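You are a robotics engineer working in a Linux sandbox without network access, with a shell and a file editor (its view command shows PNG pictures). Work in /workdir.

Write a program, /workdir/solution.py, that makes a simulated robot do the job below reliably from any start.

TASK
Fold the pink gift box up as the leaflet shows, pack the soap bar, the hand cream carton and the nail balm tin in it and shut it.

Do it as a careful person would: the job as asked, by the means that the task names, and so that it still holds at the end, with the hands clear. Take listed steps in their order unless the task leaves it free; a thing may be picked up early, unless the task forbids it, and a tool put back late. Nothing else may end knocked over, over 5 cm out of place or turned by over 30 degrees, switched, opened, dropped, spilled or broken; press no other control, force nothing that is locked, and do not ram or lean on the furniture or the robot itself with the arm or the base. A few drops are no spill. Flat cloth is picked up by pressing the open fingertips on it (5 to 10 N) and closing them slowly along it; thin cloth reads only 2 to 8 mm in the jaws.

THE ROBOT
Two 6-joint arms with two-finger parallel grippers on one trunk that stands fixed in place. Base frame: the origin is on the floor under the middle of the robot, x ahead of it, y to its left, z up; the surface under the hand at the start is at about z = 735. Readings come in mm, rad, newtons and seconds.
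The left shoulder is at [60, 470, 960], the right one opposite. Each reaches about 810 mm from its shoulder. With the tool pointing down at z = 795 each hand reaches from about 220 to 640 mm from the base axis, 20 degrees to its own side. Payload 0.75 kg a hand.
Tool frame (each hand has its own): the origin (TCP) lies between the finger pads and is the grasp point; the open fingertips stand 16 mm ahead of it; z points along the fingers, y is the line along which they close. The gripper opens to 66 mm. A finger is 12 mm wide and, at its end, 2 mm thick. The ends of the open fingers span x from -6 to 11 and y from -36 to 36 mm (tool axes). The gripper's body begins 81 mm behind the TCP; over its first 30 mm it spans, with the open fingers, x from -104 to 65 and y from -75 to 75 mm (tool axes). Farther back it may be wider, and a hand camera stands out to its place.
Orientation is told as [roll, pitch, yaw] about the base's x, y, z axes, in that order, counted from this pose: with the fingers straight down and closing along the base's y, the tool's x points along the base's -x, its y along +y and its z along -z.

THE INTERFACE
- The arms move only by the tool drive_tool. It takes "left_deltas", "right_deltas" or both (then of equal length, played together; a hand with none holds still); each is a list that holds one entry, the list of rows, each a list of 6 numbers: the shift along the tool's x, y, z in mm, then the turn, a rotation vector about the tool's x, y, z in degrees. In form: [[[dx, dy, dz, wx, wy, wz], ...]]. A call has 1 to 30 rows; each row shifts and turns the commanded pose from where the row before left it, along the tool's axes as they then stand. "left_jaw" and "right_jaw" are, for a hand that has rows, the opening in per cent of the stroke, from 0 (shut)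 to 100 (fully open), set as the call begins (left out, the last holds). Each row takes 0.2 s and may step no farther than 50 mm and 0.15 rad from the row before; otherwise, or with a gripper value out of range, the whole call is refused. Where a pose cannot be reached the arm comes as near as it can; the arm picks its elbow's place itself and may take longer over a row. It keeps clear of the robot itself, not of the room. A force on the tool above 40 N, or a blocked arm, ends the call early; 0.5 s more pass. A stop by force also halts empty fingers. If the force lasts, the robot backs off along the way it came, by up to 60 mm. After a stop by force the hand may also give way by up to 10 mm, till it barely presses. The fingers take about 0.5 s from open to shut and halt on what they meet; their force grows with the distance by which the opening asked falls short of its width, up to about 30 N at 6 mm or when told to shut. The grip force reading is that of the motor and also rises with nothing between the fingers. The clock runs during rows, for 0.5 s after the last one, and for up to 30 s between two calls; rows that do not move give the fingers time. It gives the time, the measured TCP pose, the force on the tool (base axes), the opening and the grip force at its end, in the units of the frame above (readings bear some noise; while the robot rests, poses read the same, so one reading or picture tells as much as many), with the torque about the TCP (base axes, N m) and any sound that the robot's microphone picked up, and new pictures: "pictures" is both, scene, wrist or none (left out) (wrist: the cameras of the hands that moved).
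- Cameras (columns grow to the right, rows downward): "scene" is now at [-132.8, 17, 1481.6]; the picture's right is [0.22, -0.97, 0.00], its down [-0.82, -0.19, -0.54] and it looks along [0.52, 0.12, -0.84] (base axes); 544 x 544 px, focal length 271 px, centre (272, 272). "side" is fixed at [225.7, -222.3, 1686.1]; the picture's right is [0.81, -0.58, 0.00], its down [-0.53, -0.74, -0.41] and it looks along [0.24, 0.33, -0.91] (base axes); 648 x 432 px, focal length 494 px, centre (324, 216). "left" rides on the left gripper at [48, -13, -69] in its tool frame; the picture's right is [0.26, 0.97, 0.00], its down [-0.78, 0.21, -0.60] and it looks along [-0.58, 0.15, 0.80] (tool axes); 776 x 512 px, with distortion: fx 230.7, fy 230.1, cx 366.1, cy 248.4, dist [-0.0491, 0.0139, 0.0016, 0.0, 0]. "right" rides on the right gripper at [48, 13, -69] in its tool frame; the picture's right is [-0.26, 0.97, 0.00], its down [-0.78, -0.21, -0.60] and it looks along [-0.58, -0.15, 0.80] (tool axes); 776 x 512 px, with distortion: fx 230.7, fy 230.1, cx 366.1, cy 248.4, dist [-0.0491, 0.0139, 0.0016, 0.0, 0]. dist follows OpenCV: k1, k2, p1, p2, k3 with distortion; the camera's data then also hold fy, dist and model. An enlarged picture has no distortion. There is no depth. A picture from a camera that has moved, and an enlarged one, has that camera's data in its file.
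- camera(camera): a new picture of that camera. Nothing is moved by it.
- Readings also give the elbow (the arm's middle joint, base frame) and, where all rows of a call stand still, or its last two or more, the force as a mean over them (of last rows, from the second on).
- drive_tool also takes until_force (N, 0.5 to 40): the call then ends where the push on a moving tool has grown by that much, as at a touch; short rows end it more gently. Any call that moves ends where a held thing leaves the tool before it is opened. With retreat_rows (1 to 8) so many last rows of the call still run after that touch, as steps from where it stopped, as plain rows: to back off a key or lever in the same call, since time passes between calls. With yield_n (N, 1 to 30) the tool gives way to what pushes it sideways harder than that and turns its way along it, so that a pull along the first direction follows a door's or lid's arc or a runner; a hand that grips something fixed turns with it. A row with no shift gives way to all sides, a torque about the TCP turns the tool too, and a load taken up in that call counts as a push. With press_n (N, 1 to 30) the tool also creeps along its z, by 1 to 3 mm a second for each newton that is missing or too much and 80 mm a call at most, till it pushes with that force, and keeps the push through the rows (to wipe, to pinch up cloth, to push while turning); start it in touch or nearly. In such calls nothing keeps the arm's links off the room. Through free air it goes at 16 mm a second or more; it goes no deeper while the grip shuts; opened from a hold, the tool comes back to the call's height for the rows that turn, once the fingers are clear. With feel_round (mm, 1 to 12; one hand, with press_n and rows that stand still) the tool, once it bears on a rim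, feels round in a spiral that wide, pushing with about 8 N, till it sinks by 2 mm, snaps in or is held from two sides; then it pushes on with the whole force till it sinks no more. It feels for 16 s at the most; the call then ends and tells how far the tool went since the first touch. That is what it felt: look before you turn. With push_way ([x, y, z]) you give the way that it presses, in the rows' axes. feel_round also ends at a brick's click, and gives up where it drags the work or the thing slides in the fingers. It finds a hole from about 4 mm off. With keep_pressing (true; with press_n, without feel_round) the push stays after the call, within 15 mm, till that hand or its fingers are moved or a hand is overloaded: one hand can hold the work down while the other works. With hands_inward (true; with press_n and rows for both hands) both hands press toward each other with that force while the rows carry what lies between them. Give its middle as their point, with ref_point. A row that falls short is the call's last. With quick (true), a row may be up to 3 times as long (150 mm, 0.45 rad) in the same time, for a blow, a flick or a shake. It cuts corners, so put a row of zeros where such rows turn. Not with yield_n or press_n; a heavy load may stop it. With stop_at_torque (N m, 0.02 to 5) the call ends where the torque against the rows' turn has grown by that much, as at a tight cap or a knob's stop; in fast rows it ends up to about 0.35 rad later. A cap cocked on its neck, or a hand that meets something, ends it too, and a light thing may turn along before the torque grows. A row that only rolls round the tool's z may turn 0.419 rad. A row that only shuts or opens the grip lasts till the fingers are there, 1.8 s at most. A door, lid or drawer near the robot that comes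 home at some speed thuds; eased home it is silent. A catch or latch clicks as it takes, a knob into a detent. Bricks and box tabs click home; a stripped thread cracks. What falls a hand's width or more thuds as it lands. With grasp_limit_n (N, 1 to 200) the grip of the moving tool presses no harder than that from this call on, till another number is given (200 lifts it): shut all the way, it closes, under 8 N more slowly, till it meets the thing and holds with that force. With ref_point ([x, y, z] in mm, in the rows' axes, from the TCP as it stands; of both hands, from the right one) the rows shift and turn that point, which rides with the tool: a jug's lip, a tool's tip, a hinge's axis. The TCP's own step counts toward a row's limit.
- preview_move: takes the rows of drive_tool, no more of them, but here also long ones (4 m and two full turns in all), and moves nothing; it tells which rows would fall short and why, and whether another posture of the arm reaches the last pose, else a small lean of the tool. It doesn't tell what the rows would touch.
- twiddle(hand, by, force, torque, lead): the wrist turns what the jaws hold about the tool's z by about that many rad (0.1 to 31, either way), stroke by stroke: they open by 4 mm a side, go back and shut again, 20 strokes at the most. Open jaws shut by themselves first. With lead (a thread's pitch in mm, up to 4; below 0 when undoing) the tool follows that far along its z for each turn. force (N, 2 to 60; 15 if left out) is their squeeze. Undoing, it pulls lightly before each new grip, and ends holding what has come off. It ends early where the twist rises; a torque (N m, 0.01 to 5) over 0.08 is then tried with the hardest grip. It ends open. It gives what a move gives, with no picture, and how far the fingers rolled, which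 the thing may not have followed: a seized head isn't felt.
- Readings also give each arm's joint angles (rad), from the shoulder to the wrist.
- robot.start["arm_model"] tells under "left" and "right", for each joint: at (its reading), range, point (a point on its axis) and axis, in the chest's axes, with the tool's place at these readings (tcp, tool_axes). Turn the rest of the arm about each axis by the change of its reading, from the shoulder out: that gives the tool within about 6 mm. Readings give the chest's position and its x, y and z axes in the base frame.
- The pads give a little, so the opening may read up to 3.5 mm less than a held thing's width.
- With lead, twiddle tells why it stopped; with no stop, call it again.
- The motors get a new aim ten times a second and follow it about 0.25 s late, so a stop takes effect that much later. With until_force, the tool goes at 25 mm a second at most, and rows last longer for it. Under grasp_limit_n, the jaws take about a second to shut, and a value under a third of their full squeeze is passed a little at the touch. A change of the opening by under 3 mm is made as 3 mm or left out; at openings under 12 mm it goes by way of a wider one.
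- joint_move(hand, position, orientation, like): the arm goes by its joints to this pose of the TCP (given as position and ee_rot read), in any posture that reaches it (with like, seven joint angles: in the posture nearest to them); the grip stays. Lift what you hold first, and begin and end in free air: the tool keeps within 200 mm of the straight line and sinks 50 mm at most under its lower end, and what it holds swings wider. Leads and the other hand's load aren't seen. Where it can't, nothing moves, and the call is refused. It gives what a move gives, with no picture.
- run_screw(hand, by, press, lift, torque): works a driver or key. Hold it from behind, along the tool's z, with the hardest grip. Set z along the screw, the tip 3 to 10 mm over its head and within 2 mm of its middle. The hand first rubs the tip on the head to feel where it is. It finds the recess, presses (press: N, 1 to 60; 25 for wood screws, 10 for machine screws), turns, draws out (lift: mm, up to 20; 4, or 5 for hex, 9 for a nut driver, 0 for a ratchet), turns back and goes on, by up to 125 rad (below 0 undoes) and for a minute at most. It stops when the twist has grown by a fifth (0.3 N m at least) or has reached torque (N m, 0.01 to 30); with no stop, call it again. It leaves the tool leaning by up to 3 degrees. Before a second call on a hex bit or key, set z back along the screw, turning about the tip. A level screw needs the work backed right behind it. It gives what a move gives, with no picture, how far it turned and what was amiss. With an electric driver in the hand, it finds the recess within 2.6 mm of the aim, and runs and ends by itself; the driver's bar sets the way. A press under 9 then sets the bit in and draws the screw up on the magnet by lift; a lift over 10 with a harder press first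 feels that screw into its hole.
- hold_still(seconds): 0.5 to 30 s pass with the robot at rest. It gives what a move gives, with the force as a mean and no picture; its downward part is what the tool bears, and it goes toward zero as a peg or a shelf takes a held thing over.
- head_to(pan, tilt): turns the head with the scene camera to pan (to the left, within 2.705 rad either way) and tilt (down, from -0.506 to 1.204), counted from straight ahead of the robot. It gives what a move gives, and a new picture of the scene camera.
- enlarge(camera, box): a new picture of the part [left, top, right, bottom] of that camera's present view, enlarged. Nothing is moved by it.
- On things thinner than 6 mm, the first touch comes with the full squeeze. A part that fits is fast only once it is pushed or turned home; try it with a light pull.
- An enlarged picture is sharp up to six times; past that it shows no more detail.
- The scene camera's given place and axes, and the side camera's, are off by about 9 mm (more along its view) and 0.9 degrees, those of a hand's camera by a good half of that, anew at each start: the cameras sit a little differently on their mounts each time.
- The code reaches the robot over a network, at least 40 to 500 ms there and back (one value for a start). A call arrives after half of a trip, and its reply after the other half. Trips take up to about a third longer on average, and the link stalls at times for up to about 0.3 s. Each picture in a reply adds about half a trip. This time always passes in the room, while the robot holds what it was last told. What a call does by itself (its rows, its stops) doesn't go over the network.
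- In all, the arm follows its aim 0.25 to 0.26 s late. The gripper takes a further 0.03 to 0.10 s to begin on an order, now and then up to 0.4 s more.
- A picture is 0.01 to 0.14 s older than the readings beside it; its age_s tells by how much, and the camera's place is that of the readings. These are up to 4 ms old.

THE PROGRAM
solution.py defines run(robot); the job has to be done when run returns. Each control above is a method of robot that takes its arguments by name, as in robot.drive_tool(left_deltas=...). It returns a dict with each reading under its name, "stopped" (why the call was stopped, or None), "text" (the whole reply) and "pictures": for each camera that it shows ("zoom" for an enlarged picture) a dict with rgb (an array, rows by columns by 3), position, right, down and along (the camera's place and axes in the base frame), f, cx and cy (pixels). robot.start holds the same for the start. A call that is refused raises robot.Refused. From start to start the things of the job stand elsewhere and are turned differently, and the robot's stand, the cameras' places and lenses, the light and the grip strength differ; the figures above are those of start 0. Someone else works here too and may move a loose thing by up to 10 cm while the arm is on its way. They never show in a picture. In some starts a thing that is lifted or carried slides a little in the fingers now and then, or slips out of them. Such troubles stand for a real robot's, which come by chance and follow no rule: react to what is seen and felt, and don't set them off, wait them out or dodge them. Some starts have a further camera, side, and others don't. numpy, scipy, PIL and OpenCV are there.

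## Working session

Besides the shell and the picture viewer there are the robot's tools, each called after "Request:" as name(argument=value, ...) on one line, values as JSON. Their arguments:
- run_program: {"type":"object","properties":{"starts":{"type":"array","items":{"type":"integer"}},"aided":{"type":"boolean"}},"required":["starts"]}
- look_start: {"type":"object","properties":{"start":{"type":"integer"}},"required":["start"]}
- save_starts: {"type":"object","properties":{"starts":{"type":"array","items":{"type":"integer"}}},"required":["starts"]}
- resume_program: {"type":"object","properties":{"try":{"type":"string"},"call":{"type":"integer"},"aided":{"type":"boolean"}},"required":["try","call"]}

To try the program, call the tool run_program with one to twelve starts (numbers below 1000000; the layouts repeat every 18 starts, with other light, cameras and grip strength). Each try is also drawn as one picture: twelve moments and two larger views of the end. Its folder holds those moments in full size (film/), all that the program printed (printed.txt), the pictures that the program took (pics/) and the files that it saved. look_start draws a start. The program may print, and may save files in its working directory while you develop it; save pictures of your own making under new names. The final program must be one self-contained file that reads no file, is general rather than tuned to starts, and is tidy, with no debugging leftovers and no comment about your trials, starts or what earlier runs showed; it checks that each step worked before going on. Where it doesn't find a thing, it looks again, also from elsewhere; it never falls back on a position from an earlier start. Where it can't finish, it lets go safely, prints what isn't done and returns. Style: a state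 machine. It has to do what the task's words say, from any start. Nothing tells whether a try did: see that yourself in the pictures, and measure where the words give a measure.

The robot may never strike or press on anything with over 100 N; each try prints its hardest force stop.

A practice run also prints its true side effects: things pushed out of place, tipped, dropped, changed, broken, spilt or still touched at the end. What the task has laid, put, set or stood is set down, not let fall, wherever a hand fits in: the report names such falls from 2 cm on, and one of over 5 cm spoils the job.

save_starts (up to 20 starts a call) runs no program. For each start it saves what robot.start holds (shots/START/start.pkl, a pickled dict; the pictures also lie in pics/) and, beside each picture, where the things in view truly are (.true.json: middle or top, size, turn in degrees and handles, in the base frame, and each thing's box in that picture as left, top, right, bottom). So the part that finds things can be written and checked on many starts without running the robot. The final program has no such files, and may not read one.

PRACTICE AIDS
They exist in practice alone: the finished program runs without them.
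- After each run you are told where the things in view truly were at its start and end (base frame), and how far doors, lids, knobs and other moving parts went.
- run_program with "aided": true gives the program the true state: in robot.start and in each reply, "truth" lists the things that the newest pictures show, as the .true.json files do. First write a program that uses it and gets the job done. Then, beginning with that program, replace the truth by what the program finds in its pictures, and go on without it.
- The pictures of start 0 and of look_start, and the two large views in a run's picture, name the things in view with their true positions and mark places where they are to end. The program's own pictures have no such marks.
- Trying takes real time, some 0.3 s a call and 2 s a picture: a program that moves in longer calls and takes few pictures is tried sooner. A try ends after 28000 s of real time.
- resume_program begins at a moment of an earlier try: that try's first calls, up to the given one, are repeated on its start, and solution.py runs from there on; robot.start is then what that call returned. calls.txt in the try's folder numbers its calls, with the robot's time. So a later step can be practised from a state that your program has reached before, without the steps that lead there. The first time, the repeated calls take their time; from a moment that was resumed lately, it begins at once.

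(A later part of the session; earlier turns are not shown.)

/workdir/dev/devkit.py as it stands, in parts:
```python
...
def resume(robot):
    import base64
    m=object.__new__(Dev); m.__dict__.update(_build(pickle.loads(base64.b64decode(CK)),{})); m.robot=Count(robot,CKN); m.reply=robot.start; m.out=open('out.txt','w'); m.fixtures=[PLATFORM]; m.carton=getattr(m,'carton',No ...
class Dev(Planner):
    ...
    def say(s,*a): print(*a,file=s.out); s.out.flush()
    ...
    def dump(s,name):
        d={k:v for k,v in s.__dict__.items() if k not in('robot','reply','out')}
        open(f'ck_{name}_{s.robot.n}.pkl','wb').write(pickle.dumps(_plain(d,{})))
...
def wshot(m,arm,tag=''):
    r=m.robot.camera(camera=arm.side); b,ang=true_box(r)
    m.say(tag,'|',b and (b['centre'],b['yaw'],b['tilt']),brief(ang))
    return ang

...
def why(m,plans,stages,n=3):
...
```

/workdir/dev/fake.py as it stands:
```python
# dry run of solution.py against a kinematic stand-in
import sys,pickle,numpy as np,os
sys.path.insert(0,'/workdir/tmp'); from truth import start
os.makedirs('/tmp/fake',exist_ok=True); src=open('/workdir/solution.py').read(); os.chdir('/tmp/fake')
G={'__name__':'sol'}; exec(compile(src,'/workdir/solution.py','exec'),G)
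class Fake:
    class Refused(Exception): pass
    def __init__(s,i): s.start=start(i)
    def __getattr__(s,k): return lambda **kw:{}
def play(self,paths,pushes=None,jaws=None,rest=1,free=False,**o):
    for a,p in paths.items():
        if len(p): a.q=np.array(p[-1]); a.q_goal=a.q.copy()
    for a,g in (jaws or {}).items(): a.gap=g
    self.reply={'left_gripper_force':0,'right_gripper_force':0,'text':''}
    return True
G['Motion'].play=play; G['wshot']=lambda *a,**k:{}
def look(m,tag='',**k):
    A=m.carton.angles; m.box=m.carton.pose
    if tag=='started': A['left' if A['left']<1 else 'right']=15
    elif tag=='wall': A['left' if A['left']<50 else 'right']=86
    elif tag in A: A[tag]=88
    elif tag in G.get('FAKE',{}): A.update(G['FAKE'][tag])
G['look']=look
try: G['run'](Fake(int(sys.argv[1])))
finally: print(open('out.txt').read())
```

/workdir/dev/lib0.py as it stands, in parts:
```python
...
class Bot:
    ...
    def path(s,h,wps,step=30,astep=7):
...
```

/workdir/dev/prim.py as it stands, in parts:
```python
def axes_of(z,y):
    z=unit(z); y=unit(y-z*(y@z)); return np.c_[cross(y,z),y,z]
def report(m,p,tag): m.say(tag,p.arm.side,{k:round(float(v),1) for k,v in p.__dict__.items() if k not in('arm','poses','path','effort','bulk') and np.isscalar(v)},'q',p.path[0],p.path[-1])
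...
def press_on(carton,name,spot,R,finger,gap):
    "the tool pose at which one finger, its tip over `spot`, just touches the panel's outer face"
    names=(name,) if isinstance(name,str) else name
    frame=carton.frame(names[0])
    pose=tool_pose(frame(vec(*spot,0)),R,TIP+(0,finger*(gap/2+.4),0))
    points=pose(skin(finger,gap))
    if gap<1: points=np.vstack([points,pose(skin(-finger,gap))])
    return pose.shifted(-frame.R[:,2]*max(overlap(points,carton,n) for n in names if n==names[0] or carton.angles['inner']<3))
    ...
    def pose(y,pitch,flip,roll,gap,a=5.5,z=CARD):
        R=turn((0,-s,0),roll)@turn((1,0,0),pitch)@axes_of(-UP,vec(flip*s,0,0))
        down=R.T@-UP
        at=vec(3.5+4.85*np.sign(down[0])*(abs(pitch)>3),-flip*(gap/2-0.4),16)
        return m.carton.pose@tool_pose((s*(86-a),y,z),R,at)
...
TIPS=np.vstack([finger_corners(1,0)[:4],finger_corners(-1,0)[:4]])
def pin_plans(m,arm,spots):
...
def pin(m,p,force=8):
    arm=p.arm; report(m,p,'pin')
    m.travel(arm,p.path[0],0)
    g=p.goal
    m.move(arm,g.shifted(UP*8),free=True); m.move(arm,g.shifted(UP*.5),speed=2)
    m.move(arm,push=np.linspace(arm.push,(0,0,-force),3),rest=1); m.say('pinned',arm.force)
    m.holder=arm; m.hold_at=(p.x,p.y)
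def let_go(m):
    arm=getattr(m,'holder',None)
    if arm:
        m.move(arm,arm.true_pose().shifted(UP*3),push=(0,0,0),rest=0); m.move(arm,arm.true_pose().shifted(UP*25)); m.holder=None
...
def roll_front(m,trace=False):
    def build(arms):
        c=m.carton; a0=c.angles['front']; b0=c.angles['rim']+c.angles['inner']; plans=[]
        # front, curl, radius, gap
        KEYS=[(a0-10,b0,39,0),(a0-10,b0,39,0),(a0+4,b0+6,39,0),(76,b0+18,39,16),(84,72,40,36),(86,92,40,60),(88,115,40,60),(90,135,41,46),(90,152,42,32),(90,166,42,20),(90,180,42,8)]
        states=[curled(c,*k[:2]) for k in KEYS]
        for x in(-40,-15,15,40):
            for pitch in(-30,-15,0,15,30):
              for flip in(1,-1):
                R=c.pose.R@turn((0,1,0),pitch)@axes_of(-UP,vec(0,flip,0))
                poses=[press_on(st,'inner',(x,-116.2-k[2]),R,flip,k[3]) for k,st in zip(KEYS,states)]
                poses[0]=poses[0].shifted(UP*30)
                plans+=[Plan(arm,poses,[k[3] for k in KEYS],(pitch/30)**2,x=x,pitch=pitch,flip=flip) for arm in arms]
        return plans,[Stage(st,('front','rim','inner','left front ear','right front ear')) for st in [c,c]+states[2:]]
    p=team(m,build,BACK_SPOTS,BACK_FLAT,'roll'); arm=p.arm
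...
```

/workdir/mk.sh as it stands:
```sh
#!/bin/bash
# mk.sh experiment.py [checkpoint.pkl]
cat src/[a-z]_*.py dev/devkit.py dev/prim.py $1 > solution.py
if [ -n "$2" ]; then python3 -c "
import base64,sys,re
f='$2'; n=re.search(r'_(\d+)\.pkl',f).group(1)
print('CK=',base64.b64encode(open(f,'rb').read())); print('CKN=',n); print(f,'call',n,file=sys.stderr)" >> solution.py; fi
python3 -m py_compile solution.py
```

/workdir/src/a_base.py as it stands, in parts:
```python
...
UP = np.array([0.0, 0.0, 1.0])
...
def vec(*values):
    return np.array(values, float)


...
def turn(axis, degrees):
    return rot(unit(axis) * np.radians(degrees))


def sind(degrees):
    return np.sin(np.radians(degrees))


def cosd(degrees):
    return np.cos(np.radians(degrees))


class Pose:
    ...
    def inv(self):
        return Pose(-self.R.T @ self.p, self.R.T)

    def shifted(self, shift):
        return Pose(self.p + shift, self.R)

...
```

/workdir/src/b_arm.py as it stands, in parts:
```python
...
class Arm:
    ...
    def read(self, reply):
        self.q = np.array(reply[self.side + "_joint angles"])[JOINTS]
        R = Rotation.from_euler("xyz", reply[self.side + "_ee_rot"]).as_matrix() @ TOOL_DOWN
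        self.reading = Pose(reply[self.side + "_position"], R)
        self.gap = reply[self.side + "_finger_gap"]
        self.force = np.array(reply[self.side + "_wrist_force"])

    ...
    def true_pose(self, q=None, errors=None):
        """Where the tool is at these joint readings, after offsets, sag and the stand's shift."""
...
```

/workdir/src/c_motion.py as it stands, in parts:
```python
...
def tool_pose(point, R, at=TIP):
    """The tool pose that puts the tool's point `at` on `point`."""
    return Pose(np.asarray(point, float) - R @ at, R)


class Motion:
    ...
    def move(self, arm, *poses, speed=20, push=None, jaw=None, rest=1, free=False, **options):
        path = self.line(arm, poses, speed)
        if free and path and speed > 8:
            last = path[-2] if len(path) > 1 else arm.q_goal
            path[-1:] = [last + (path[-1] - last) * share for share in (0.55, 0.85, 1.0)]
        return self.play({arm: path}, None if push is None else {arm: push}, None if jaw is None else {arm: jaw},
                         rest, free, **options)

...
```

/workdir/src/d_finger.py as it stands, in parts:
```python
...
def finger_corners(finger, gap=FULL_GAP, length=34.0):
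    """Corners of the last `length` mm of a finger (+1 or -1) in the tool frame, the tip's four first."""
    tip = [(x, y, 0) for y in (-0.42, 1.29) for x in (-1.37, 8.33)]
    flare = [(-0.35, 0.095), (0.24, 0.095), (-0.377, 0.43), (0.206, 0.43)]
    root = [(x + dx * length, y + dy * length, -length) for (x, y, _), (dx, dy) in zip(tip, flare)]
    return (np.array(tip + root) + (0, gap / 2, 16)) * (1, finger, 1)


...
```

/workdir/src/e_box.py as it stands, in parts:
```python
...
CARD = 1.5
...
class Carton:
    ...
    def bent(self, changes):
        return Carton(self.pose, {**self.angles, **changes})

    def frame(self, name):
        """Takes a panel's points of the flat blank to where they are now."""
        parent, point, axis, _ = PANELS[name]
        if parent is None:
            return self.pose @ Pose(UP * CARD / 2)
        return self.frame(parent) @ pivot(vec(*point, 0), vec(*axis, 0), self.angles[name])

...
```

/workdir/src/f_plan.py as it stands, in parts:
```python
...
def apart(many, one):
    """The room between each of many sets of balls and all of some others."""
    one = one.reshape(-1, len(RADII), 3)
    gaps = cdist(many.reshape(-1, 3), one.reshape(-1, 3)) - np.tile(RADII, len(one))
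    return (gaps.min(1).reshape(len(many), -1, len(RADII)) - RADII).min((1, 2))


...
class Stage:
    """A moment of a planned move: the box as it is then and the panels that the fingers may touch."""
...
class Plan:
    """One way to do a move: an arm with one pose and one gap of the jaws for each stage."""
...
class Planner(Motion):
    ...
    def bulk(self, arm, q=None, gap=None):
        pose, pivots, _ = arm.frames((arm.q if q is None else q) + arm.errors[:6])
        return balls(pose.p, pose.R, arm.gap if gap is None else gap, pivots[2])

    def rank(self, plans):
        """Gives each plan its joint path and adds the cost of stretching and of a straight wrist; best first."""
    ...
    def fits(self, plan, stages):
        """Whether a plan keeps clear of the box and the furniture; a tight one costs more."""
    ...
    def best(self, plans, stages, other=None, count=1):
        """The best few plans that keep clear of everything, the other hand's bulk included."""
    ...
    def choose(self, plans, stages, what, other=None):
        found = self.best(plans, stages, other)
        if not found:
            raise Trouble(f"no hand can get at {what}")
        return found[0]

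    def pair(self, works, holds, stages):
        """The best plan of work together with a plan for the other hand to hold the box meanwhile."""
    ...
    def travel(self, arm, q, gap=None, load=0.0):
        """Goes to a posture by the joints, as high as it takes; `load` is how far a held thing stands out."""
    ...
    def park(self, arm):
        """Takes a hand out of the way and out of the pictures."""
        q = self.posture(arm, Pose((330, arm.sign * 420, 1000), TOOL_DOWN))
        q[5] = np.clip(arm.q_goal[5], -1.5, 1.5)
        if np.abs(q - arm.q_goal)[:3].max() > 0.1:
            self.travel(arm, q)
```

```bash
cd /workdir && cat >> dev/prim.py <<'E'
SHUT=np.vstack([finger_corners(1,0,20),finger_corners(-1,0,20)])
def flank(R,way):
    "the shut fingers' foremost tip corner along `way` and how far their flank overhangs that way, in degrees"
    tip,root=SHUT[[0,1,2,3,8,9,10,11]]@R.T,SHUT[[4,5,6,7,12,13,14,15]]@R.T
    k=((tip+root)@way).argmax(); rise=root[k]-tip[k]
    return R.T@tip[k],np.degrees(np.arctan2(rise@way,rise[2]))
def shut_lid(m):
    c=m.carton; b0,l0=c.angles['back'],c.angles['lid']; f0=c.angles['flap']; Y=c.pose.R[:,1]
    KEYS=[(b0,l0,f0,22)]*3+[(b0+(90-b0)*k,l0,f0,22) for k in(1/3,2/3,1)]+[(91,l0+(46-l0)*k,f0,22) for k in(1/3,2/3,1)]+[(90,48,f0,55),(90,62,f0,55),(90,62,103,55),(90,76,97,55),(90,91,90,55)]
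    states=[c.bent({'back':b,'lid':l,'flap':f}) for b,l,f,d in KEYS]
    plans=[]
    for back in(-15,0,15):
      for side in(-45,-30,-15,0,15,30,45):
        for yaw in(0,90,180,270):
            R=c.pose.R@turn((0,1,0),side)@turn((1,0,0),-back)@axes_of(-UP,vec(cosd(yaw),sind(yaw),0))
            at,flare=flank(R,-Y); poses=[]
            for (b,l,f,d),st in zip(KEYS,states):
                if b+l-90<flare+10: poses.append(tool_pose(st.frame('lid')(vec(0,224,-CARD/2))+d*c.pose.R@vec(0,sind(max(flare,b+l-90)),-cosd(max(flare,b+l-90))),R,at))
                else: poses.append(press_on(st,'lid',(0,224-d),R,1,0))
            phi=b0+l0+f0-90
            poses[1]=poses[1].shifted(Y*(12+max(0,45*(np.tan(np.radians(flare))*cosd(phi)-sind(phi))))); poses[0]=poses[1].shifted(UP*70)
            for x in(-45,0,45):
                plans+=[Plan(arm,[p.shifted(c.pose.R[:,0]*x) for p in poses],0,(side/45)**2+((back-5)/30)**2,x=x,back=back,side=side,yaw=yaw) for arm in m.arms.values()]
    stages=[Stage(st,('lid','flap')) for st in states]
    works=[p for arm in m.arms.values() for p in m.best([p for p in plans if p.arm is arm],stages,count=16)]
    if not works: why(m,plans,stages)
    tucks=[]
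    way=[c.pose.inv()(states[10].bent({'flap':f}).frame('flap')(vec(0,269.3,-CARD/2))) for f in np.linspace(f0,105,5)]
    way=[way[0]+(0,-14,20),way[0]+(0,-14,-12)]+[vec(0,w[1],max(57.5,w[2]-12+2*k)) for k,w in enumerate(way)]
    for lean in(15,27,38,50):
      for side in(-45,-30,-15,0,15,30,45):
        for yaw in range(0,360,45):
            R=c.pose.R@turn((0,1,0),side)@turn((1,0,0),lean)@axes_of(-UP,vec(cosd(yaw),sind(yaw),0))
            at,flare=flank(R,Y)
            if not -30<flare<6: continue
            low=(R@at)[2]-(TIPS@R.T)[:,2].min()
            for x in(-40,0,40):
                tucks+=[Plan(arm,[tool_pose(c.pose(w+(x,0,low)),R,at) for w in way],0,(side/45)**2+((flare+8)/15)**2+low/3,x=x,lean=lean,side=side,yaw=yaw,flare=flare) for arm in m.arms.values()]
    tstage=[Stage(states[11],('flap','front','rim','inner','left front ear','right front ear'))]*len(way)
    full={id(w):w.bulk for w in works}
    for w in works: w.bulk=w.bulk[9:13]
    cost,p,t=m.pair(works,m.rank(tucks),tstage); report(m,p,'push'); report(m,t,'tuck'); m.say(cost,np.array(way))
    A,B=p.arm,t.arm
    moving=Stage(states[9]); moving.everything=moving.shunned=np.vstack([s.everything for s in stages[5:10]])
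    h=m.choose(pin_plans(m,B,[(x,y,0,'side') for x in(-86,86) for y in(-40,-28)]),[moving]*2,'hold',full[id(p)][:10])
    let_go(m); m.park(A); pin(m,h)
    def log(arm,t): m.say(t,m.tip(A),c.pose.R.T@A.force,m.tip(B),c.pose.R.T@B.force); wshot(m,arm)
    m.travel(A,p.path[0],0)
    m.move(A,p.poses[1],speed=12,free=True); m.move(A,*p.poses[2:6],speed=9); log(B,'upright')
    m.move(A,*p.poses[6:8],speed=7); log(B,'31'); m.move(A,p.poses[8],speed=4); log(B,'46'); m.move(A,p.poses[9],speed=6); log(B,'slid')
    m.move(B,B.true_pose().shifted(UP*4),push=(0,0,0),rest=0); m.move(B,B.true_pose().shifted(-40*B.true_pose().R[:,2])); m.holder=None
    m.move(A,p.poses[10],speed=4); log(B,'62'); m.carton=states[10]
    m.travel(B,t.path[0],0); m.move(B,t.poses[1],speed=8,free=True); log(B,'ready'); m.p,m.t=p,t; m.dump('ready')
    m.move(B,*t.poses[2:5],speed=4); log(B,'half'); m.move(B,*t.poses[5:],speed=3); log(B,'in')
    m.move(A,p.poses[12],speed=3); log(B,'76')
    m.move(B,t.poses[-1].shifted(c.pose.R@vec(0,-25,10)),speed=8); log(B,'off')
    m.move(A,p.poses[13],speed=3); log(B,'shut'); m.move(A,push=(0,0,-6)); log(B,'pressed')
    m.move(A,p.poses[13].shifted(UP*50),push=(0,0,0),speed=6); look(m,'free'); m.robot.hold_still(seconds=20); look(m,'later')
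E
cat > dev/e23.py <<'E'
def run(robot):
    m=resume(robot)
    shut_lid(m)
E
./mk.sh dev/e23.py runs/029_start5/ck_flap_328.pkl; python3 dev/fake.py 5 | cut -c1-250
```

```text
runs/029_start5/ck_flap_328.pkl call 328
Traceback (most recent call last):
  File "/workdir/dev/fake.py", line 24, in <module>
    try: G['run'](Fake(int(sys.argv[1])))
         ~~~~~~~~^^^^^^^^^^^^^^^^^^^^^^^^
  File "/workdir/solution.py", line 1372, in run
    shut_lid(m)
    ~~~~~~~~^^^
  File "/workdir/solution.py", line 1353, in shut_lid
    cost,p,t=m.pair(works,m.rank(tucks),tstage); report(m,p,'push'); report(m,t,'tuck'); m.say(cost,np.array(way))
                                                 ~~~~~~^^^^^^^^^^^^
  File "/workdir/solution.py", line 943, in report
    def report(m,p,tag): m.say(tag,p.arm.side,{k:round(float(v),1) for k,v in p.__dict__.items() if k not in('arm','poses','path','effort','bulk') and np.isscalar(v)},'q',p.path[0],p.path[-1])
                                   ^^^^^
AttributeError: 'NoneType' object has no attribute 'arm'
```

```bash
cd /workdir && python3 - <<'E'
s=open('dev/prim.py').read()
s=s.replace("    cost,p,t=m.pair(works,m.rank(tucks),tstage); report","""    cost,p,t=m.pair(works,m.rank(tucks),tstage)
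    if p is None:
        for w in works: report(m,w,'work')
        why(m,tucks,tstage); m.say([apart(np.array([h.bulk[-1] for h in m.rank(tucks) if h.arm is not w.arm and m.fits(h,tstage)]),w.bulk).max() for w in works])
    report""")
open('dev/prim.py','w').write(s)
E
./mk.sh dev/e23.py runs/029_start5/ck_flap_328.pkl; python3 dev/fake.py 5 | cut -c1-250
```

```text
work left {'cost': 5.9, 'room': 5.4, 'x': -45.0, 'back': 0.0, 'side': -30.0, 'yaw': 180.0} q [0.6 0.9 0.8 0.5 1.2 0.5] [0.9 0.5 1.9 0.9 0.4 0.2]
work left {'cost': 6.4, 'room': 3.8, 'x': -45.0, 'back': 0.0, 'side': -30.0, 'yaw': 90.0} q [ 0.5  0.9  0.9  0.5  1.2 -1.1] [ 0.9  0.5  1.9  0.8  0.4 -1.3]
work left {'cost': 6.7, 'room': 3.2, 'x': -45.0, 'back': -15.0, 'side': -15.0, 'yaw': 90.0} q [ 0.7  0.9  0.8  0.1  1.1 -0.8] [ 1.1  0.5  1.8 -0.2  0.5 -0.1]
work left {'cost': 7.4, 'room': 3.4, 'x': -45.0, 'back': 15.0, 'side': -45.0, 'yaw': 180.0} q [0.5 1.  0.8 0.9 1.3 0.2] [ 0.7  0.6  1.9  1.4  0.8 -0.4]
work left {'cost': 7.8, 'room': 1.5, 'x': -45.0, 'back': 0.0, 'side': -30.0, 'yaw': 0.0} q [ 0.6  0.9  0.9  0.5  1.2 -2.7] [ 0.9  0.5  2.   0.9  0.4 -2.9]
work right {'cost': 7.9, 'room': 7.6, 'x': 45.0, 'back': 0.0, 'side': 45.0, 'yaw': 270.0} q [ 0.5  1.   0.8  0.7  1.1 -1.2] [ 0.9  0.5  2.   1.6  0.4 -2.2]
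work right {'cost': 8.0, 'room': 5.3, 'x': 45.0, 'back': 0.0, 'side': 30.0, 'yaw': 180.0} q [0.6 0.9 0.7 0.4 1.2 0.6] [1.  0.5 1.9 0.7 0.4 0.3]
work right {'cost': 9.4, 'room': 1.7, 'x': 45.0, 'back': 0.0, 'side': 30.0, 'yaw': 0.0} q [ 0.6  0.9  0.7  0.4  1.2 -2.6] [ 1.   0.5  1.9  0.7  0.4 -2.8]
work right {'cost': 11.5, 'room': 1.5, 'x': 45.0, 'back': 0.0, 'side': 45.0, 'yaw': 90.0} q [0.5 1.  0.7 0.7 1.1 1.9] [0.9 0.5 2.  1.7 0.4 0.9]
why: ranked 773 of 918
   left {'cost': 1.0, 'x': 40.0, 'lean': 15.0, 'side': 0.0, 'yaw': 0.0, 'flare': -1.5} q [ 1.4  0.7  1.3 -0.2  1.2 -1.6] [ 1.3  0.8  1.3 -0.2  1.1 -1.6]
    table,fix,forefix,finger,body,fore [121.9 -17.4  27.   22.2  32.9 139.7] [6 1 0 6 6 6]
   right {'cost': 1.1, 'room': -5.4, 'x': 40.0, 'lean': 15.0, 'side': 0.0, 'yaw': 0.0, 'flare': -1.5} q [ 1.4  0.4  1.7 -0.4  1.  -1.5] [ 1.3  0.6  1.7 -0.4  0.9 -1.5]
    table,fix,forefix,finger,body,fore [121.9 -17.4  27.   22.2  32.9 139.7] [6 1 0 6 6 6]
   left {'cost': 1.1, 'room': -5.4, 'x': 0.0, 'lean': 15.0, 'side': 0.0, 'yaw': 0.0, 'flare': -1.5} q [ 1.4  0.5  1.5 -0.2  1.1 -1.6] [ 1.3  0.6  1.5 -0.3  1.  -1.6]
    table,fix,forefix,finger,body,fore [121.9 -18.4  27.   22.2  32.9 139.6] [6 1 0 6 6 6]
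runs/029_start5/ck_flap_328.pkl call 328
Traceback (most recent call last):
  File "/workdir/dev/fake.py", line 24, in <module>
    try: G['run'](Fake(int(sys.argv[1])))
         ~~~~~~~~^^^^^^^^^^^^^^^^^^^^^^^^
  File "/workdir/solution.py", line 1376, in run
    shut_lid(m)
    ~~~~~~~~^^^
  File "/workdir/solution.py", line 1356, in shut_lid
    why(m,tucks,tstage); m.say([apart(np.array([h.bulk[-1] for h in m.rank(tucks) if h.arm is not w.arm and m.fits(h,tstage)]),w.bulk).max() for w in works])
                                ~~~~~^^^^^^^^^^^^^^^^^^^^^^^^^^^^^^^^^^^^^^^^^^^^^^^^^^^^^^^^^^^^^^^^^^^^^^^^^^^^^^^^^^^^^^^^^^^^^^^^^
  File "/workdir/solution.py", line 641, in apart
    return (gaps.min(1).reshape(len(many), -1, len(RADII)) - RADII).min((1, 2))
            ~~~~~~~~~~~~~~~~~~~^^^^^^^^^^^^^^^^^^^^^^^^^^^
ValueError: cannot reshape array of size 0 into shape (0,newaxis,20)
```

```bash
cd /workdir && ls && wc -l src/*.py dev/devkit.py dev/prim.py dev/fake.py dev/e23.py && cat mk.sh && cat src/a_base.py src/b_arm.py
```

```text
__pycache__
dev
mk.sh
pics
runs
sheet.py
shots
solution.py
src
start0
tmp
  127 src/a_base.py
  148 src/b_arm.py
  130 src/c_motion.py
   53 src/d_finger.py
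  131 src/e_box.py
  232 src/f_plan.py
  118 dev/devkit.py
  434 dev/prim.py
   25 dev/fake.py
    3 dev/e23.py
 1401 total
#!/bin/bash
# mk.sh experiment.py [checkpoint.pkl]
cat src/[a-z]_*.py dev/devkit.py dev/prim.py $1 > solution.py
if [ -n "$2" ]; then python3 -c "
import base64,sys,re
f='$2'; n=re.search(r'_(\d+)\.pkl',f).group(1)
print('CK=',base64.b64encode(open(f,'rb').read())); print('CKN=',n); print(f,'call',n,file=sys.stderr)" >> solution.py; fi
python3 -m py_compile solution.py
import re

import cv2
import numpy as np
from scipy.ndimage import map_coordinates
from scipy.optimize import least_squares
from scipy.spatial import ConvexHull
from scipy.spatial.distance import cdist
from scipy.spatial.transform import Rotation

TABLE = 735.0
SIDES = ("left", "right")
UP = np.array([0.0, 0.0, 1.0])
TOOL_DOWN = np.diag([-1.0, 1.0, -1.0])


class Trouble(Exception):
    """A step could not be done."""


def vec(*values):
    return np.array(values, float)


def unit(v):
    return np.asarray(v, float) / np.linalg.norm(v, axis=-1, keepdims=True)


def cross(a, b):
    return vec(a[1] * b[2] - a[2] * b[1], a[2] * b[0] - a[0] * b[2], a[0] * b[1] - a[1] * b[0])


def rot(w):
    return cv2.Rodrigues(np.array(w, float))[0]


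def rotvec(R):
    s = 0.5 * vec(R[2, 1] - R[1, 2], R[0, 2] - R[2, 0], R[1, 0] - R[0, 1])
    sine, cosine = np.linalg.norm(s), 0.5 * (np.trace(R) - 1)
    if cosine < -0.9:
        return Rotation.from_matrix(R).as_rotvec()
    return s if sine < 1e-9 else s / sine * np.arctan2(sine, cosine)


def turn(axis, degrees):
    return rot(unit(axis) * np.radians(degrees))


def sind(degrees):
    return np.sin(np.radians(degrees))


def cosd(degrees):
    return np.cos(np.radians(degrees))


class Pose:
    """A rigid placement: position p in mm and rotation R."""

    def __init__(self, p=(0, 0, 0), R=None):
        self.p = np.array(p, float)
        self.R = np.eye(3) if R is None else np.array(R, float)

    def __matmul__(self, other):
        return Pose(self.p + self.R @ other.p, self.R @ other.R)

    def __call__(self, points):
        return np.asarray(points, float) @ self.R.T + self.p

    def inv(self):
        return Pose(-self.R.T @ self.p, self.R.T)

    def shifted(self, shift):
        return Pose(self.p + shift, self.R)

    def nudged(self, twist):
        return Pose(self.p + twist[:3], rot(twist[3:]) @ self.R)

    def twist_to(self, other):
        return np.r_[other.p - self.p, rotvec(other.R @ self.R.T)]


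def pivot(point, axis, degrees):
    """The turn about an axis through a point."""
    R = turn(axis, degrees)
    return Pose(point - R @ point, R)


class View:
    """A picture with its lens and its place (axes: right, down, along)."""

    def __init__(self, picture, pose=None):
        self.rgb = picture["rgb"]
        self.size = self.rgb.shape[1::-1]
        self.focal = vec(picture["f"], picture.get("fy", picture["f"]))
        self.centre = vec(picture["cx"], picture["cy"])
        self.dist = picture.get("dist")
        axes = np.c_[picture["right"], picture["down"], picture["along"]]
        self.pose = pose or Pose(picture["position"], Rotation.from_matrix(axes).as_matrix())
        smooth = cv2.GaussianBlur(self.rgb.astype(np.float32), (0, 0), 0.8)
        self.smooth = smooth
        self.light = smooth.mean(2)
        self.pink = (smooth[..., 0] + smooth[..., 2] - 2 * smooth[..., 1]) / (3 * self.light + 30)

    def project(self, points, pose=None):
        pose = pose or self.pose
        local = (np.asarray(points, float) - pose.p) @ pose.R
        xy = local[..., :2] / np.maximum(local[..., 2:], 1.0)
        if self.dist is not None:
            k1, k2, p1, p2, _ = self.dist
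            x, y = xy[..., 0], xy[..., 1]
            r2 = x * x + y * y
            gain = 1 + k1 * r2 + k2 * r2 * r2
            xy = np.stack([x * gain + 2 * p1 * x * y + p2 * (r2 + 2 * x * x),
                           y * gain + 2 * p2 * x * y + p1 * (r2 + 2 * y * y)], -1)
        return xy * self.focal + self.centre

    def shows(self, points, pose=None, margin=2):
        pose = pose or self.pose
        local = (np.asarray(points, float) - pose.p) @ pose.R
        uv = self.project(points, pose)
        ahead = np.linalg.norm(local, axis=-1) < 2.6 * local[..., 2]
        return ahead & (uv > margin).all(-1) & (uv < np.array(self.size) - margin).all(-1)

    @staticmethod
    def sample(image, uv):
        return map_coordinates(image, [uv[..., 1] - 0.5, uv[..., 0] - 0.5], order=1, mode="nearest")


# ---------------------------------------------------------------- arms

TIP = vec(3.5, 0, 16)
WRIST = vec(0, 0, -100)
FULL_GAP = 66.0
JOINTS = [0, 1, 3, 4, 5, 6]
STIFFNESS = vec(250, 250, 230, 50, 120, 30) * 1000.0
FRICTION_LAG = vec(2.9, 13, 7, 2.5, 3.5, 2.3) / 1000.0
ERROR_SPREAD = np.r_[[0.03] * 6, [8.0] * 3, [0.006] * 3, [0.004] * 4, [0.6] * 3, [0.005] * 3]


class Arm:
    """Kinematics of one arm, the errors of its readings and the friction lag of its joints."""

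    def __init__(self, side, start):
        model = start["arm_model"][side]
        chest = Pose(start["chest position"], np.array(start["chest axes"]).T)
        self.side = side
        self.sign = 1 if side == "left" else -1
        self.zero = np.array(model["at"])[JOINTS]
        self.limits = np.array(model["range"])[JOINTS]
        self.pivots = chest(np.array(model["point"])[JOINTS])
        self.axes = unit(np.array(model["axis"])[JOINTS] @ chest.R.T)
        self.tool = chest @ Pose(model["tcp"], Rotation.from_matrix(np.array(model["tool_axes"]).T).as_matrix())
        self.errors = np.zeros(len(ERROR_SPREAD))
        self.mount = None
        self.sightings = []
        self.droop = np.zeros(6)
        self.jaw = FULL_GAP
        self.read(start)
        self.rebase(self.reading)

    def read(self, reply):
        self.q = np.array(reply[self.side + "_joint angles"])[JOINTS]
        R = Rotation.from_euler("xyz", reply[self.side + "_ee_rot"]).as_matrix() @ TOOL_DOWN
        self.reading = Pose(reply[self.side + "_position"], R)
        self.gap = reply[self.side + "_finger_gap"]
        self.force = np.array(reply[self.side + "_wrist_force"])

    def rebase(self, aim):
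        """Takes note of the pose from which the next rows count."""
        self.aim = aim
        self.q_goal = self.q.copy()
        self.heading = np.zeros(6)
        self.push = np.zeros(3)

    def frames(self, q):
        R, t = np.eye(3), np.zeros(3)
        pivots, axes = np.empty((6, 3)), np.empty((6, 3))
        for i in range(6):
            pivots[i], axes[i] = R @ self.pivots[i] + t, R @ self.axes[i]
            step = rot(self.axes[i] * (q[i] - self.zero[i]))
            t = t + R @ (self.pivots[i] - step @ self.pivots[i])
            R = R @ step
        return Pose(t, R) @ self.tool, pivots, axes

    def jacobian(self, q):
        pose, pivots, axes = self.frames(q)
        return pose, np.vstack([np.cross(axes, pose.p - pivots).T, axes.T])

    def true_pose(self, q=None, errors=None):
        """Where the tool is at these joint readings, after offsets, sag and the stand's shift."""
        q = self.q if q is None else q
        errors = self.errors if errors is None else errors
        _, pivots, axes = self.frames(q)
        weight_at = pivots[5] * 0.9 + 0.1 * self.frames(q)[0].p
        levers = np.cross(weight_at - pivots[1:5], -UP)
        sag = (levers * axes[1:5]).sum(1) / vec(150, 150, 50, 50)
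        pose = self.frames(q + errors[:6] + np.r_[0, errors[12:16] * sag, 0])[0]
        stand = rot(errors[9:12])
        return Pose(self.pivots[1] + errors[6:9] + stand @ (pose.p - self.pivots[1]), stand @ pose.R)

    def camera_pose(self, q=None, errors=None):
        errors = self.errors if errors is None else errors
        return self.true_pose(q, errors) @ self.mount.nudged(errors[16:])

    def solve(self, goal, q, true=True):
        """Joint readings for a pose, and by how many mm they miss it."""
        weights = vec(1, 1, 1, 200, 200, 200)
        q = np.array(q, float)
        for _ in range(40):
            pose, J = self.jacobian(q)
            miss = (self.true_pose(q) if true else pose).twist_to(goal) * weights
            if np.abs(miss).max() < 0.03:
                break
            J = J * weights[:, None]
            step = np.linalg.solve(J.T @ J + 4 * np.eye(6), J.T @ miss)
            q = np.clip(q + step * min(1, 0.4 / np.abs(step).max()), self.limits[:, 0], self.limits[:, 1])
        return q, np.linalg.norm(miss)

    def postures(self, p, R):
        """Closed form for many true poses: readings for both bends of the wrist, the wrist's distance, the elbow."""
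        upper, fore = self.pivots[2] - self.pivots[1], self.pivots[4] - self.pivots[2]
        a, b = np.linalg.norm(upper), np.linalg.norm(fore)
        bearing0, upper0, fore0 = np.arctan2(upper[1], upper[0]), np.arcsin(upper[2] / a), np.arcsin(fore[2] / b)
        stand = rot(self.errors[9:12])
        R = stand.T @ R
        d = (p - self.pivots[1] - self.errors[6:9]) @ stand - np.linalg.norm(self.tool.p - self.pivots[4]) * R[..., 2]
        span = np.linalg.norm(d, axis=-1)
        bearing, rise = np.arctan2(d[..., 1], d[..., 0]), np.arcsin(d[..., 2] / span)
        upper = rise + np.arccos(np.clip((a * a + span ** 2 - b * b) / (2 * a * span), -1, 1))
        fore = rise - np.arccos(np.clip((b * b + span ** 2 - a * a) / (2 * b * span), -1, 1))

        def forearm(bearing, rise):
            ahead = np.stack([np.cos(bearing) * np.cos(rise), np.sin(bearing) * np.cos(rise), np.sin(rise)], -1)
            left = np.stack([-np.sin(bearing), np.cos(bearing), 0 * bearing], -1)
            return np.stack([ahead, left, np.cross(ahead, left)], -2)
        straight = forearm(bearing0, fore0) @ self.frames(np.r_[self.zero[:3], 0, 0, 0])[0].R
        M = forearm(bearing, fore) @ R @ straight.T
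        q = np.stack([self.zero[0] - self.sign * (bearing - bearing0), self.zero[1] - (upper - upper0),
                      self.zero[2] - (fore - upper) + (fore0 - upper0),
                      -self.sign * np.arctan2(M[..., 1, 0], -M[..., 2, 0]), np.arccos(np.clip(M[..., 0, 0], -1, 1)),
                      -self.sign * np.arctan2(M[..., 0, 1], M[..., 0, 2])], -1)
        q = np.stack([q, q * vec(1, 1, 1, 1, -1, 1) + vec(0, 0, 0, np.pi, 0, np.pi)]) - self.errors[:6]
        elbow = self.pivots[1] + a * forearm(bearing, upper)[..., 0, :]
        return (q + np.pi) % (2 * np.pi) - np.pi, span, elbow

    def calibrate(self):
        """Fits the errors to the camera poses that were measured against the flat blank."""
        def misfit(x):
            errors = x * ERROR_SPREAD
            parts = [weight @ self.camera_pose(q, errors).twist_to(pose) for q, pose, weight in self.sightings]
            return np.concatenate(parts + [x])
        fit = least_squares(misfit, self.errors / ERROR_SPREAD, loss="soft_l1", f_scale=2.0, max_nfev=12)
        self.errors = fit.x * ERROR_SPREAD
        return np.sqrt((fit.fun[:-len(ERROR_SPREAD)].reshape(-1, 6) ** 2).mean(1))

    def aims(self, path, pushes):
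        """Poses to command, which lead the path by the friction lag and press with the given forces."""
        aims = []
        for q, push in zip(path, pushes):
            moving = np.abs(q - self.q_goal) > 0.0008
            self.heading = np.where(moving, np.sign(q - self.q_goal), self.heading)
            self.q_goal = np.where(moving, q, self.q_goal)
            pose, J = self.jacobian(q)
            lag = FRICTION_LAG * vec(1, 0.034 * np.linalg.norm((pose(WRIST) - self.pivots[1])[:2]) / 13, 1, 1, 1, 1)
            torque = J[:3].T @ push + J[3:].T @ cross(pose.R @ TIP, push)
            aims.append(self.frames(q + self.heading * lag + torque / STIFFNESS)[0].nudged(self.droop))
        self.q_goal, self.push = np.array(path[-1]), np.array(pushes[-1], float)
        return aims

    def learn_droop(self, gain):
        """After a free move: takes up a share of what the tool still misses."""
        miss = self.frames(self.q)[0].twist_to(self.frames(self.q_goal)[0])
        if np.linalg.norm(miss[:3]) < 20:
            self.droop += gain * miss * vec(1, 1, 1, 0.5, 0.5, 0.5)
```

```bash
cd /workdir && cat src/c_motion.py src/d_finger.py
```

```text
# ---------------------------------------------------------------- motion

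JOINT_PACE = vec(1.6, 1.6, 1.3, 0.8, 0.8, 0.8)


def tool_pose(point, R, at=TIP):
    """The tool pose that puts the tool's point `at` on `point`."""
    return Pose(np.asarray(point, float) - R @ at, R)


class Motion:
    """Turns paths of true tool poses into the robot's rows."""

    def __init__(self, robot):
        self.robot = robot
        self.arms = {side: Arm(side, robot.start) for side in SIDES}
        self.reply = robot.start

    def note(self, reply):
        self.reply = reply
        if re.search("click|thud|crack|sound", reply["text"]): print("SOUND", self.robot.n, {k: v for k, v in reply.items() if "sound" in k or "hear" in k}, [l for l in reply["text"].split("\n") if re.search("click|thud|crack|sound", l)])
        for arm in self.arms.values():
            arm.read(reply)
        return reply

    def line(self, arm, poses, speed, q=None):
        """Joint readings along straight pieces through the poses, `speed` mm a row at the fingertips."""
        q = arm.q_goal if q is None else q
        here, path = arm.true_pose(q), []
        for goal in poses:
            start, end, w = here(TIP), goal(TIP), rotvec(goal.R @ here.R.T)
            count = int(max(1, np.ceil(np.linalg.norm(end - start) / speed), np.ceil(np.linalg.norm(w) * 200 / max(speed, 10))))
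            for share in np.arange(1, count + 1) / count:
                q, miss = arm.solve(tool_pose(start + (end - start) * share, rot(w * share) @ here.R), q)
                if miss > 3:
                    raise Trouble(f"the {arm.side} hand can't reach {np.round(end)}")
                path.append(q)
            here = goal
        return path

    def play(self, paths, pushes=None, jaws=None, rest=1, free=False, **options):
        """Runs joint paths of one or both arms together; pushes are forces in N, one or one a row."""
        pushes, jaws = pushes or {}, jaws or {}
        paths = {**{arm: [] for arm in jaws}, **paths}
        count = max(1, max(map(len, paths.values())), *(len(np.atleast_2d(p)) for p in pushes.values())) + rest
        aims = {}
        for arm, path in paths.items():
            path = list(path) + [path[-1] if len(path) else arm.q_goal] * (count - len(path))
            push = np.atleast_2d(pushes.get(arm, arm.push))
            aims[arm] = arm.aims(path, np.vstack([push, np.repeat(push[-1:], count - len(push), 0)]))
        for arm, gap in jaws.items():
            options[arm.side + "_jaw"] = float(np.clip(100 * gap / FULL_GAP, 0, 100))
        done = 0
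        while done < count:
            rows, marks = self.rows({arm: aims[arm][done:] for arm in paths})
            reply = self.note(self.robot.drive_tool(**rows, **options))
            if reply["stopped"] or "out of reach" in reply["text"]:
                print("HALT", reply["stopped"], [l for l in reply["text"].split("\n") if "reach" in l])
                if "left the tool" not in (reply["stopped"] or ""):
                    for arm in paths:
                        arm.rebase(arm.reading)
                    return False
                row = re.search(r"row (\d+)", reply["stopped"])
                marks = [0] + marks[:int(row.group(1)) - 1] if row else marks
                for arm in paths:
                    arm.aim = arm.reading
            done += marks[-1]
        for arm in paths:
            if free and not arm.push.any():
                arm.learn_droop(0.5)
        return True

    @staticmethod
    def rows(aims):
        """One call's rows toward the aims, and how many aims are reached after each row."""
        rows, marks, done = {arm: [] for arm in aims}, [], 0
        while len(marks) < 30 and done < min(map(len, aims.values())):
            steps = {arm: arm.aim.twist_to(aims[arm][done]) for arm in aims}
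            parts = 1 + int(max(max(np.linalg.norm(s[:3]) / 48, np.linalg.norm(s[3:]) / 0.145) for s in steps.values()))
            for arm, step in steps.items():
                back = arm.aim.R.T
                rows[arm].append((np.r_[back @ step[:3], np.degrees(back @ step[3:])] / parts).tolist())
                arm.aim = arm.aim.nudged(step / parts)
            done += parts == 1
            marks.append(done)
        return {arm.side + "_deltas": [rows[arm]] for arm in aims}, marks

    def move(self, arm, *poses, speed=20, push=None, jaw=None, rest=1, free=False, **options):
        path = self.line(arm, poses, speed)
        if free and path and speed > 8:
            last = path[-2] if len(path) > 1 else arm.q_goal
            path[-1:] = [last + (path[-1] - last) * share for share in (0.55, 0.85, 1.0)]
        return self.play({arm: path}, None if push is None else {arm: push}, None if jaw is None else {arm: jaw},
                         rest, free, **options)

    def swing(self, goals, jaws=None):
        """Moves by the joints, which passes the wrist's awkward postures smoothly."""
        paths = {}
        for arm, q in goals.items():
            count = int(np.abs((q - arm.q_goal) * JOINT_PACE).max() / 0.075) + 3
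            shares = 0.5 - 0.5 * np.cos(np.pi * np.arange(1, count + 1) / count)
            paths[arm] = [arm.q_goal + (q - arm.q_goal) * share for share in shares]
        return self.play(paths, {arm: np.zeros(3) for arm in goals}, jaws, free=True)

    def settle(self, arm, goal, within=1.2, tries=4):
        """Corrects a free hand until its fingertips read close to the goal."""
        q = arm.solve(goal, arm.q)[0]
        for _ in range(tries):
            if np.linalg.norm(arm.true_pose()(TIP) - goal(TIP)) < within:
                break
            arm.q_goal = arm.q.copy()
            self.play({arm: [(q + arm.q) / 2, q]}, free=True)
        return np.linalg.norm(arm.true_pose()(TIP) - goal(TIP))

    def posture(self, arm, goal):
        """Joint readings for a pose with the elbow up and the wrist bent down, or None."""
        reach = goal(vec(0, 0, -200)) - arm.pivots[1]
        q = vec(0, 0.4, 1.6, 0, 1.0, 0)
        q[0] = -arm.sign * np.arctan2(reach[1], reach[0])
        roll = rotvec(arm.frames(q)[0].R.T @ rot(self.lean(arm.frames(q)[0].R[:, 2], goal.R[:, 2])).T @ goal.R)[2]
        q[5] = np.clip(roll * (arm.frames(q)[2][5] @ arm.frames(q)[0].R[:, 2]), -3.0, 3.0)
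        q, miss = arm.solve(goal, q)
        return q if miss < 0.5 else None

    @staticmethod
    def lean(a, b):
        axis = cross(a, b)
        return axis / max(np.linalg.norm(axis), 1e-9) * np.arccos(np.clip(a @ b, -1, 1))


# ---------------------------------------------------------------- fingers in the hand cameras

def finger_corners(finger, gap=FULL_GAP, length=34.0):
    """Corners of the last `length` mm of a finger (+1 or -1) in the tool frame, the tip's four first."""
    tip = [(x, y, 0) for y in (-0.42, 1.29) for x in (-1.37, 8.33)]
    flare = [(-0.35, 0.095), (0.24, 0.095), (-0.377, 0.43), (0.206, 0.43)]
    root = [(x + dx * length, y + dy * length, -length) for (x, y, _), (dx, dy) in zip(tip, flare)]
    return (np.array(tip + root) + (0, gap / 2, 16)) * (1, finger, 1)


def steepest(profile, offsets):
    """Per row: the height and the interpolated place of the profile's peak."""
    best = profile.argmax(1)
    rows, k = np.arange(len(best)), np.clip(best, 1, profile.shape[1] - 2)
    before, peak, after = profile[rows, k - 1], profile[rows, k], profile[rows, k + 1]
    fine = np.clip(0.5 * (before - after) / np.minimum(before - 2 * peak + after, -1e-9), -1, 1)
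    return np.where(best == k, peak, 0), offsets[k] + fine * (offsets[1] - offsets[0])


def find_mount(picture, sign):
    """The hand camera's pose in the tool frame, from the outline of the open fingers."""
    along = unit(vec(-0.5778, 0.153 * sign, 0.8017))
    right = unit(cross(cross(along, vec(0.256 * sign, 0.9667, 0)), along))
    nominal = Pose((47.5, -12.6 * sign, -69.4), np.c_[right, cross(along, right), along])
    view, x = View(picture, nominal), np.zeros(6)
    for radius in (36, 24, 12, 6, 3, 3):
        pose, points, normals = nominal.nudged(x), [], []
        for corners in (finger_corners(1), finger_corners(-1)):
            uv = view.project(corners, pose)
            hull = ConvexHull(uv).vertices
            for a, b in zip(hull, np.roll(hull, -1)):
                length = np.linalg.norm(uv[b] - uv[a])
                if min(a, b) < 4 and length > 5:
                    for share in np.linspace(2 / length, 1 - 2 / length, int(min(12, length / 2.5))):
                        points.append(corners[a] + (corners[b] - corners[a]) * share)
                        normals.append((uv[b] - uv[a])[::-1] * (1, -1) / length)
        points, normals = np.array(points), np.array(normals)
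        offsets = np.arange(-radius - 3, radius + 3.1, 0.5)
        uv = view.project(points, pose)
        light = view.sample(view.light, uv[:, None] + offsets[:, None] * normals[:, None])
        rise, shift = steepest((light[:, 8:-4] - light[:, 4:-8]) * (light[:, :-12] < 100), offsets[6:-6])
        seen = rise > 20
        edges = uv + shift[:, None] * normals

        def misfit(x):
            across = ((view.project(points, nominal.nudged(x)) - edges) * normals).sum(1)
            return np.r_[across[seen], x[:3] / 10, x[3:] / 0.015]
        fit = least_squares(misfit, x, loss="soft_l1" if radius > 6 else "cauchy", f_scale=max(0.5, radius / 8),
                            x_scale=[1, 1, 1, 0.005, 0.005, 0.005])
        x = fit.x
    return nominal.nudged(x), (np.abs(fit.fun[:-6]) < 0.7).sum() / len(points)
```

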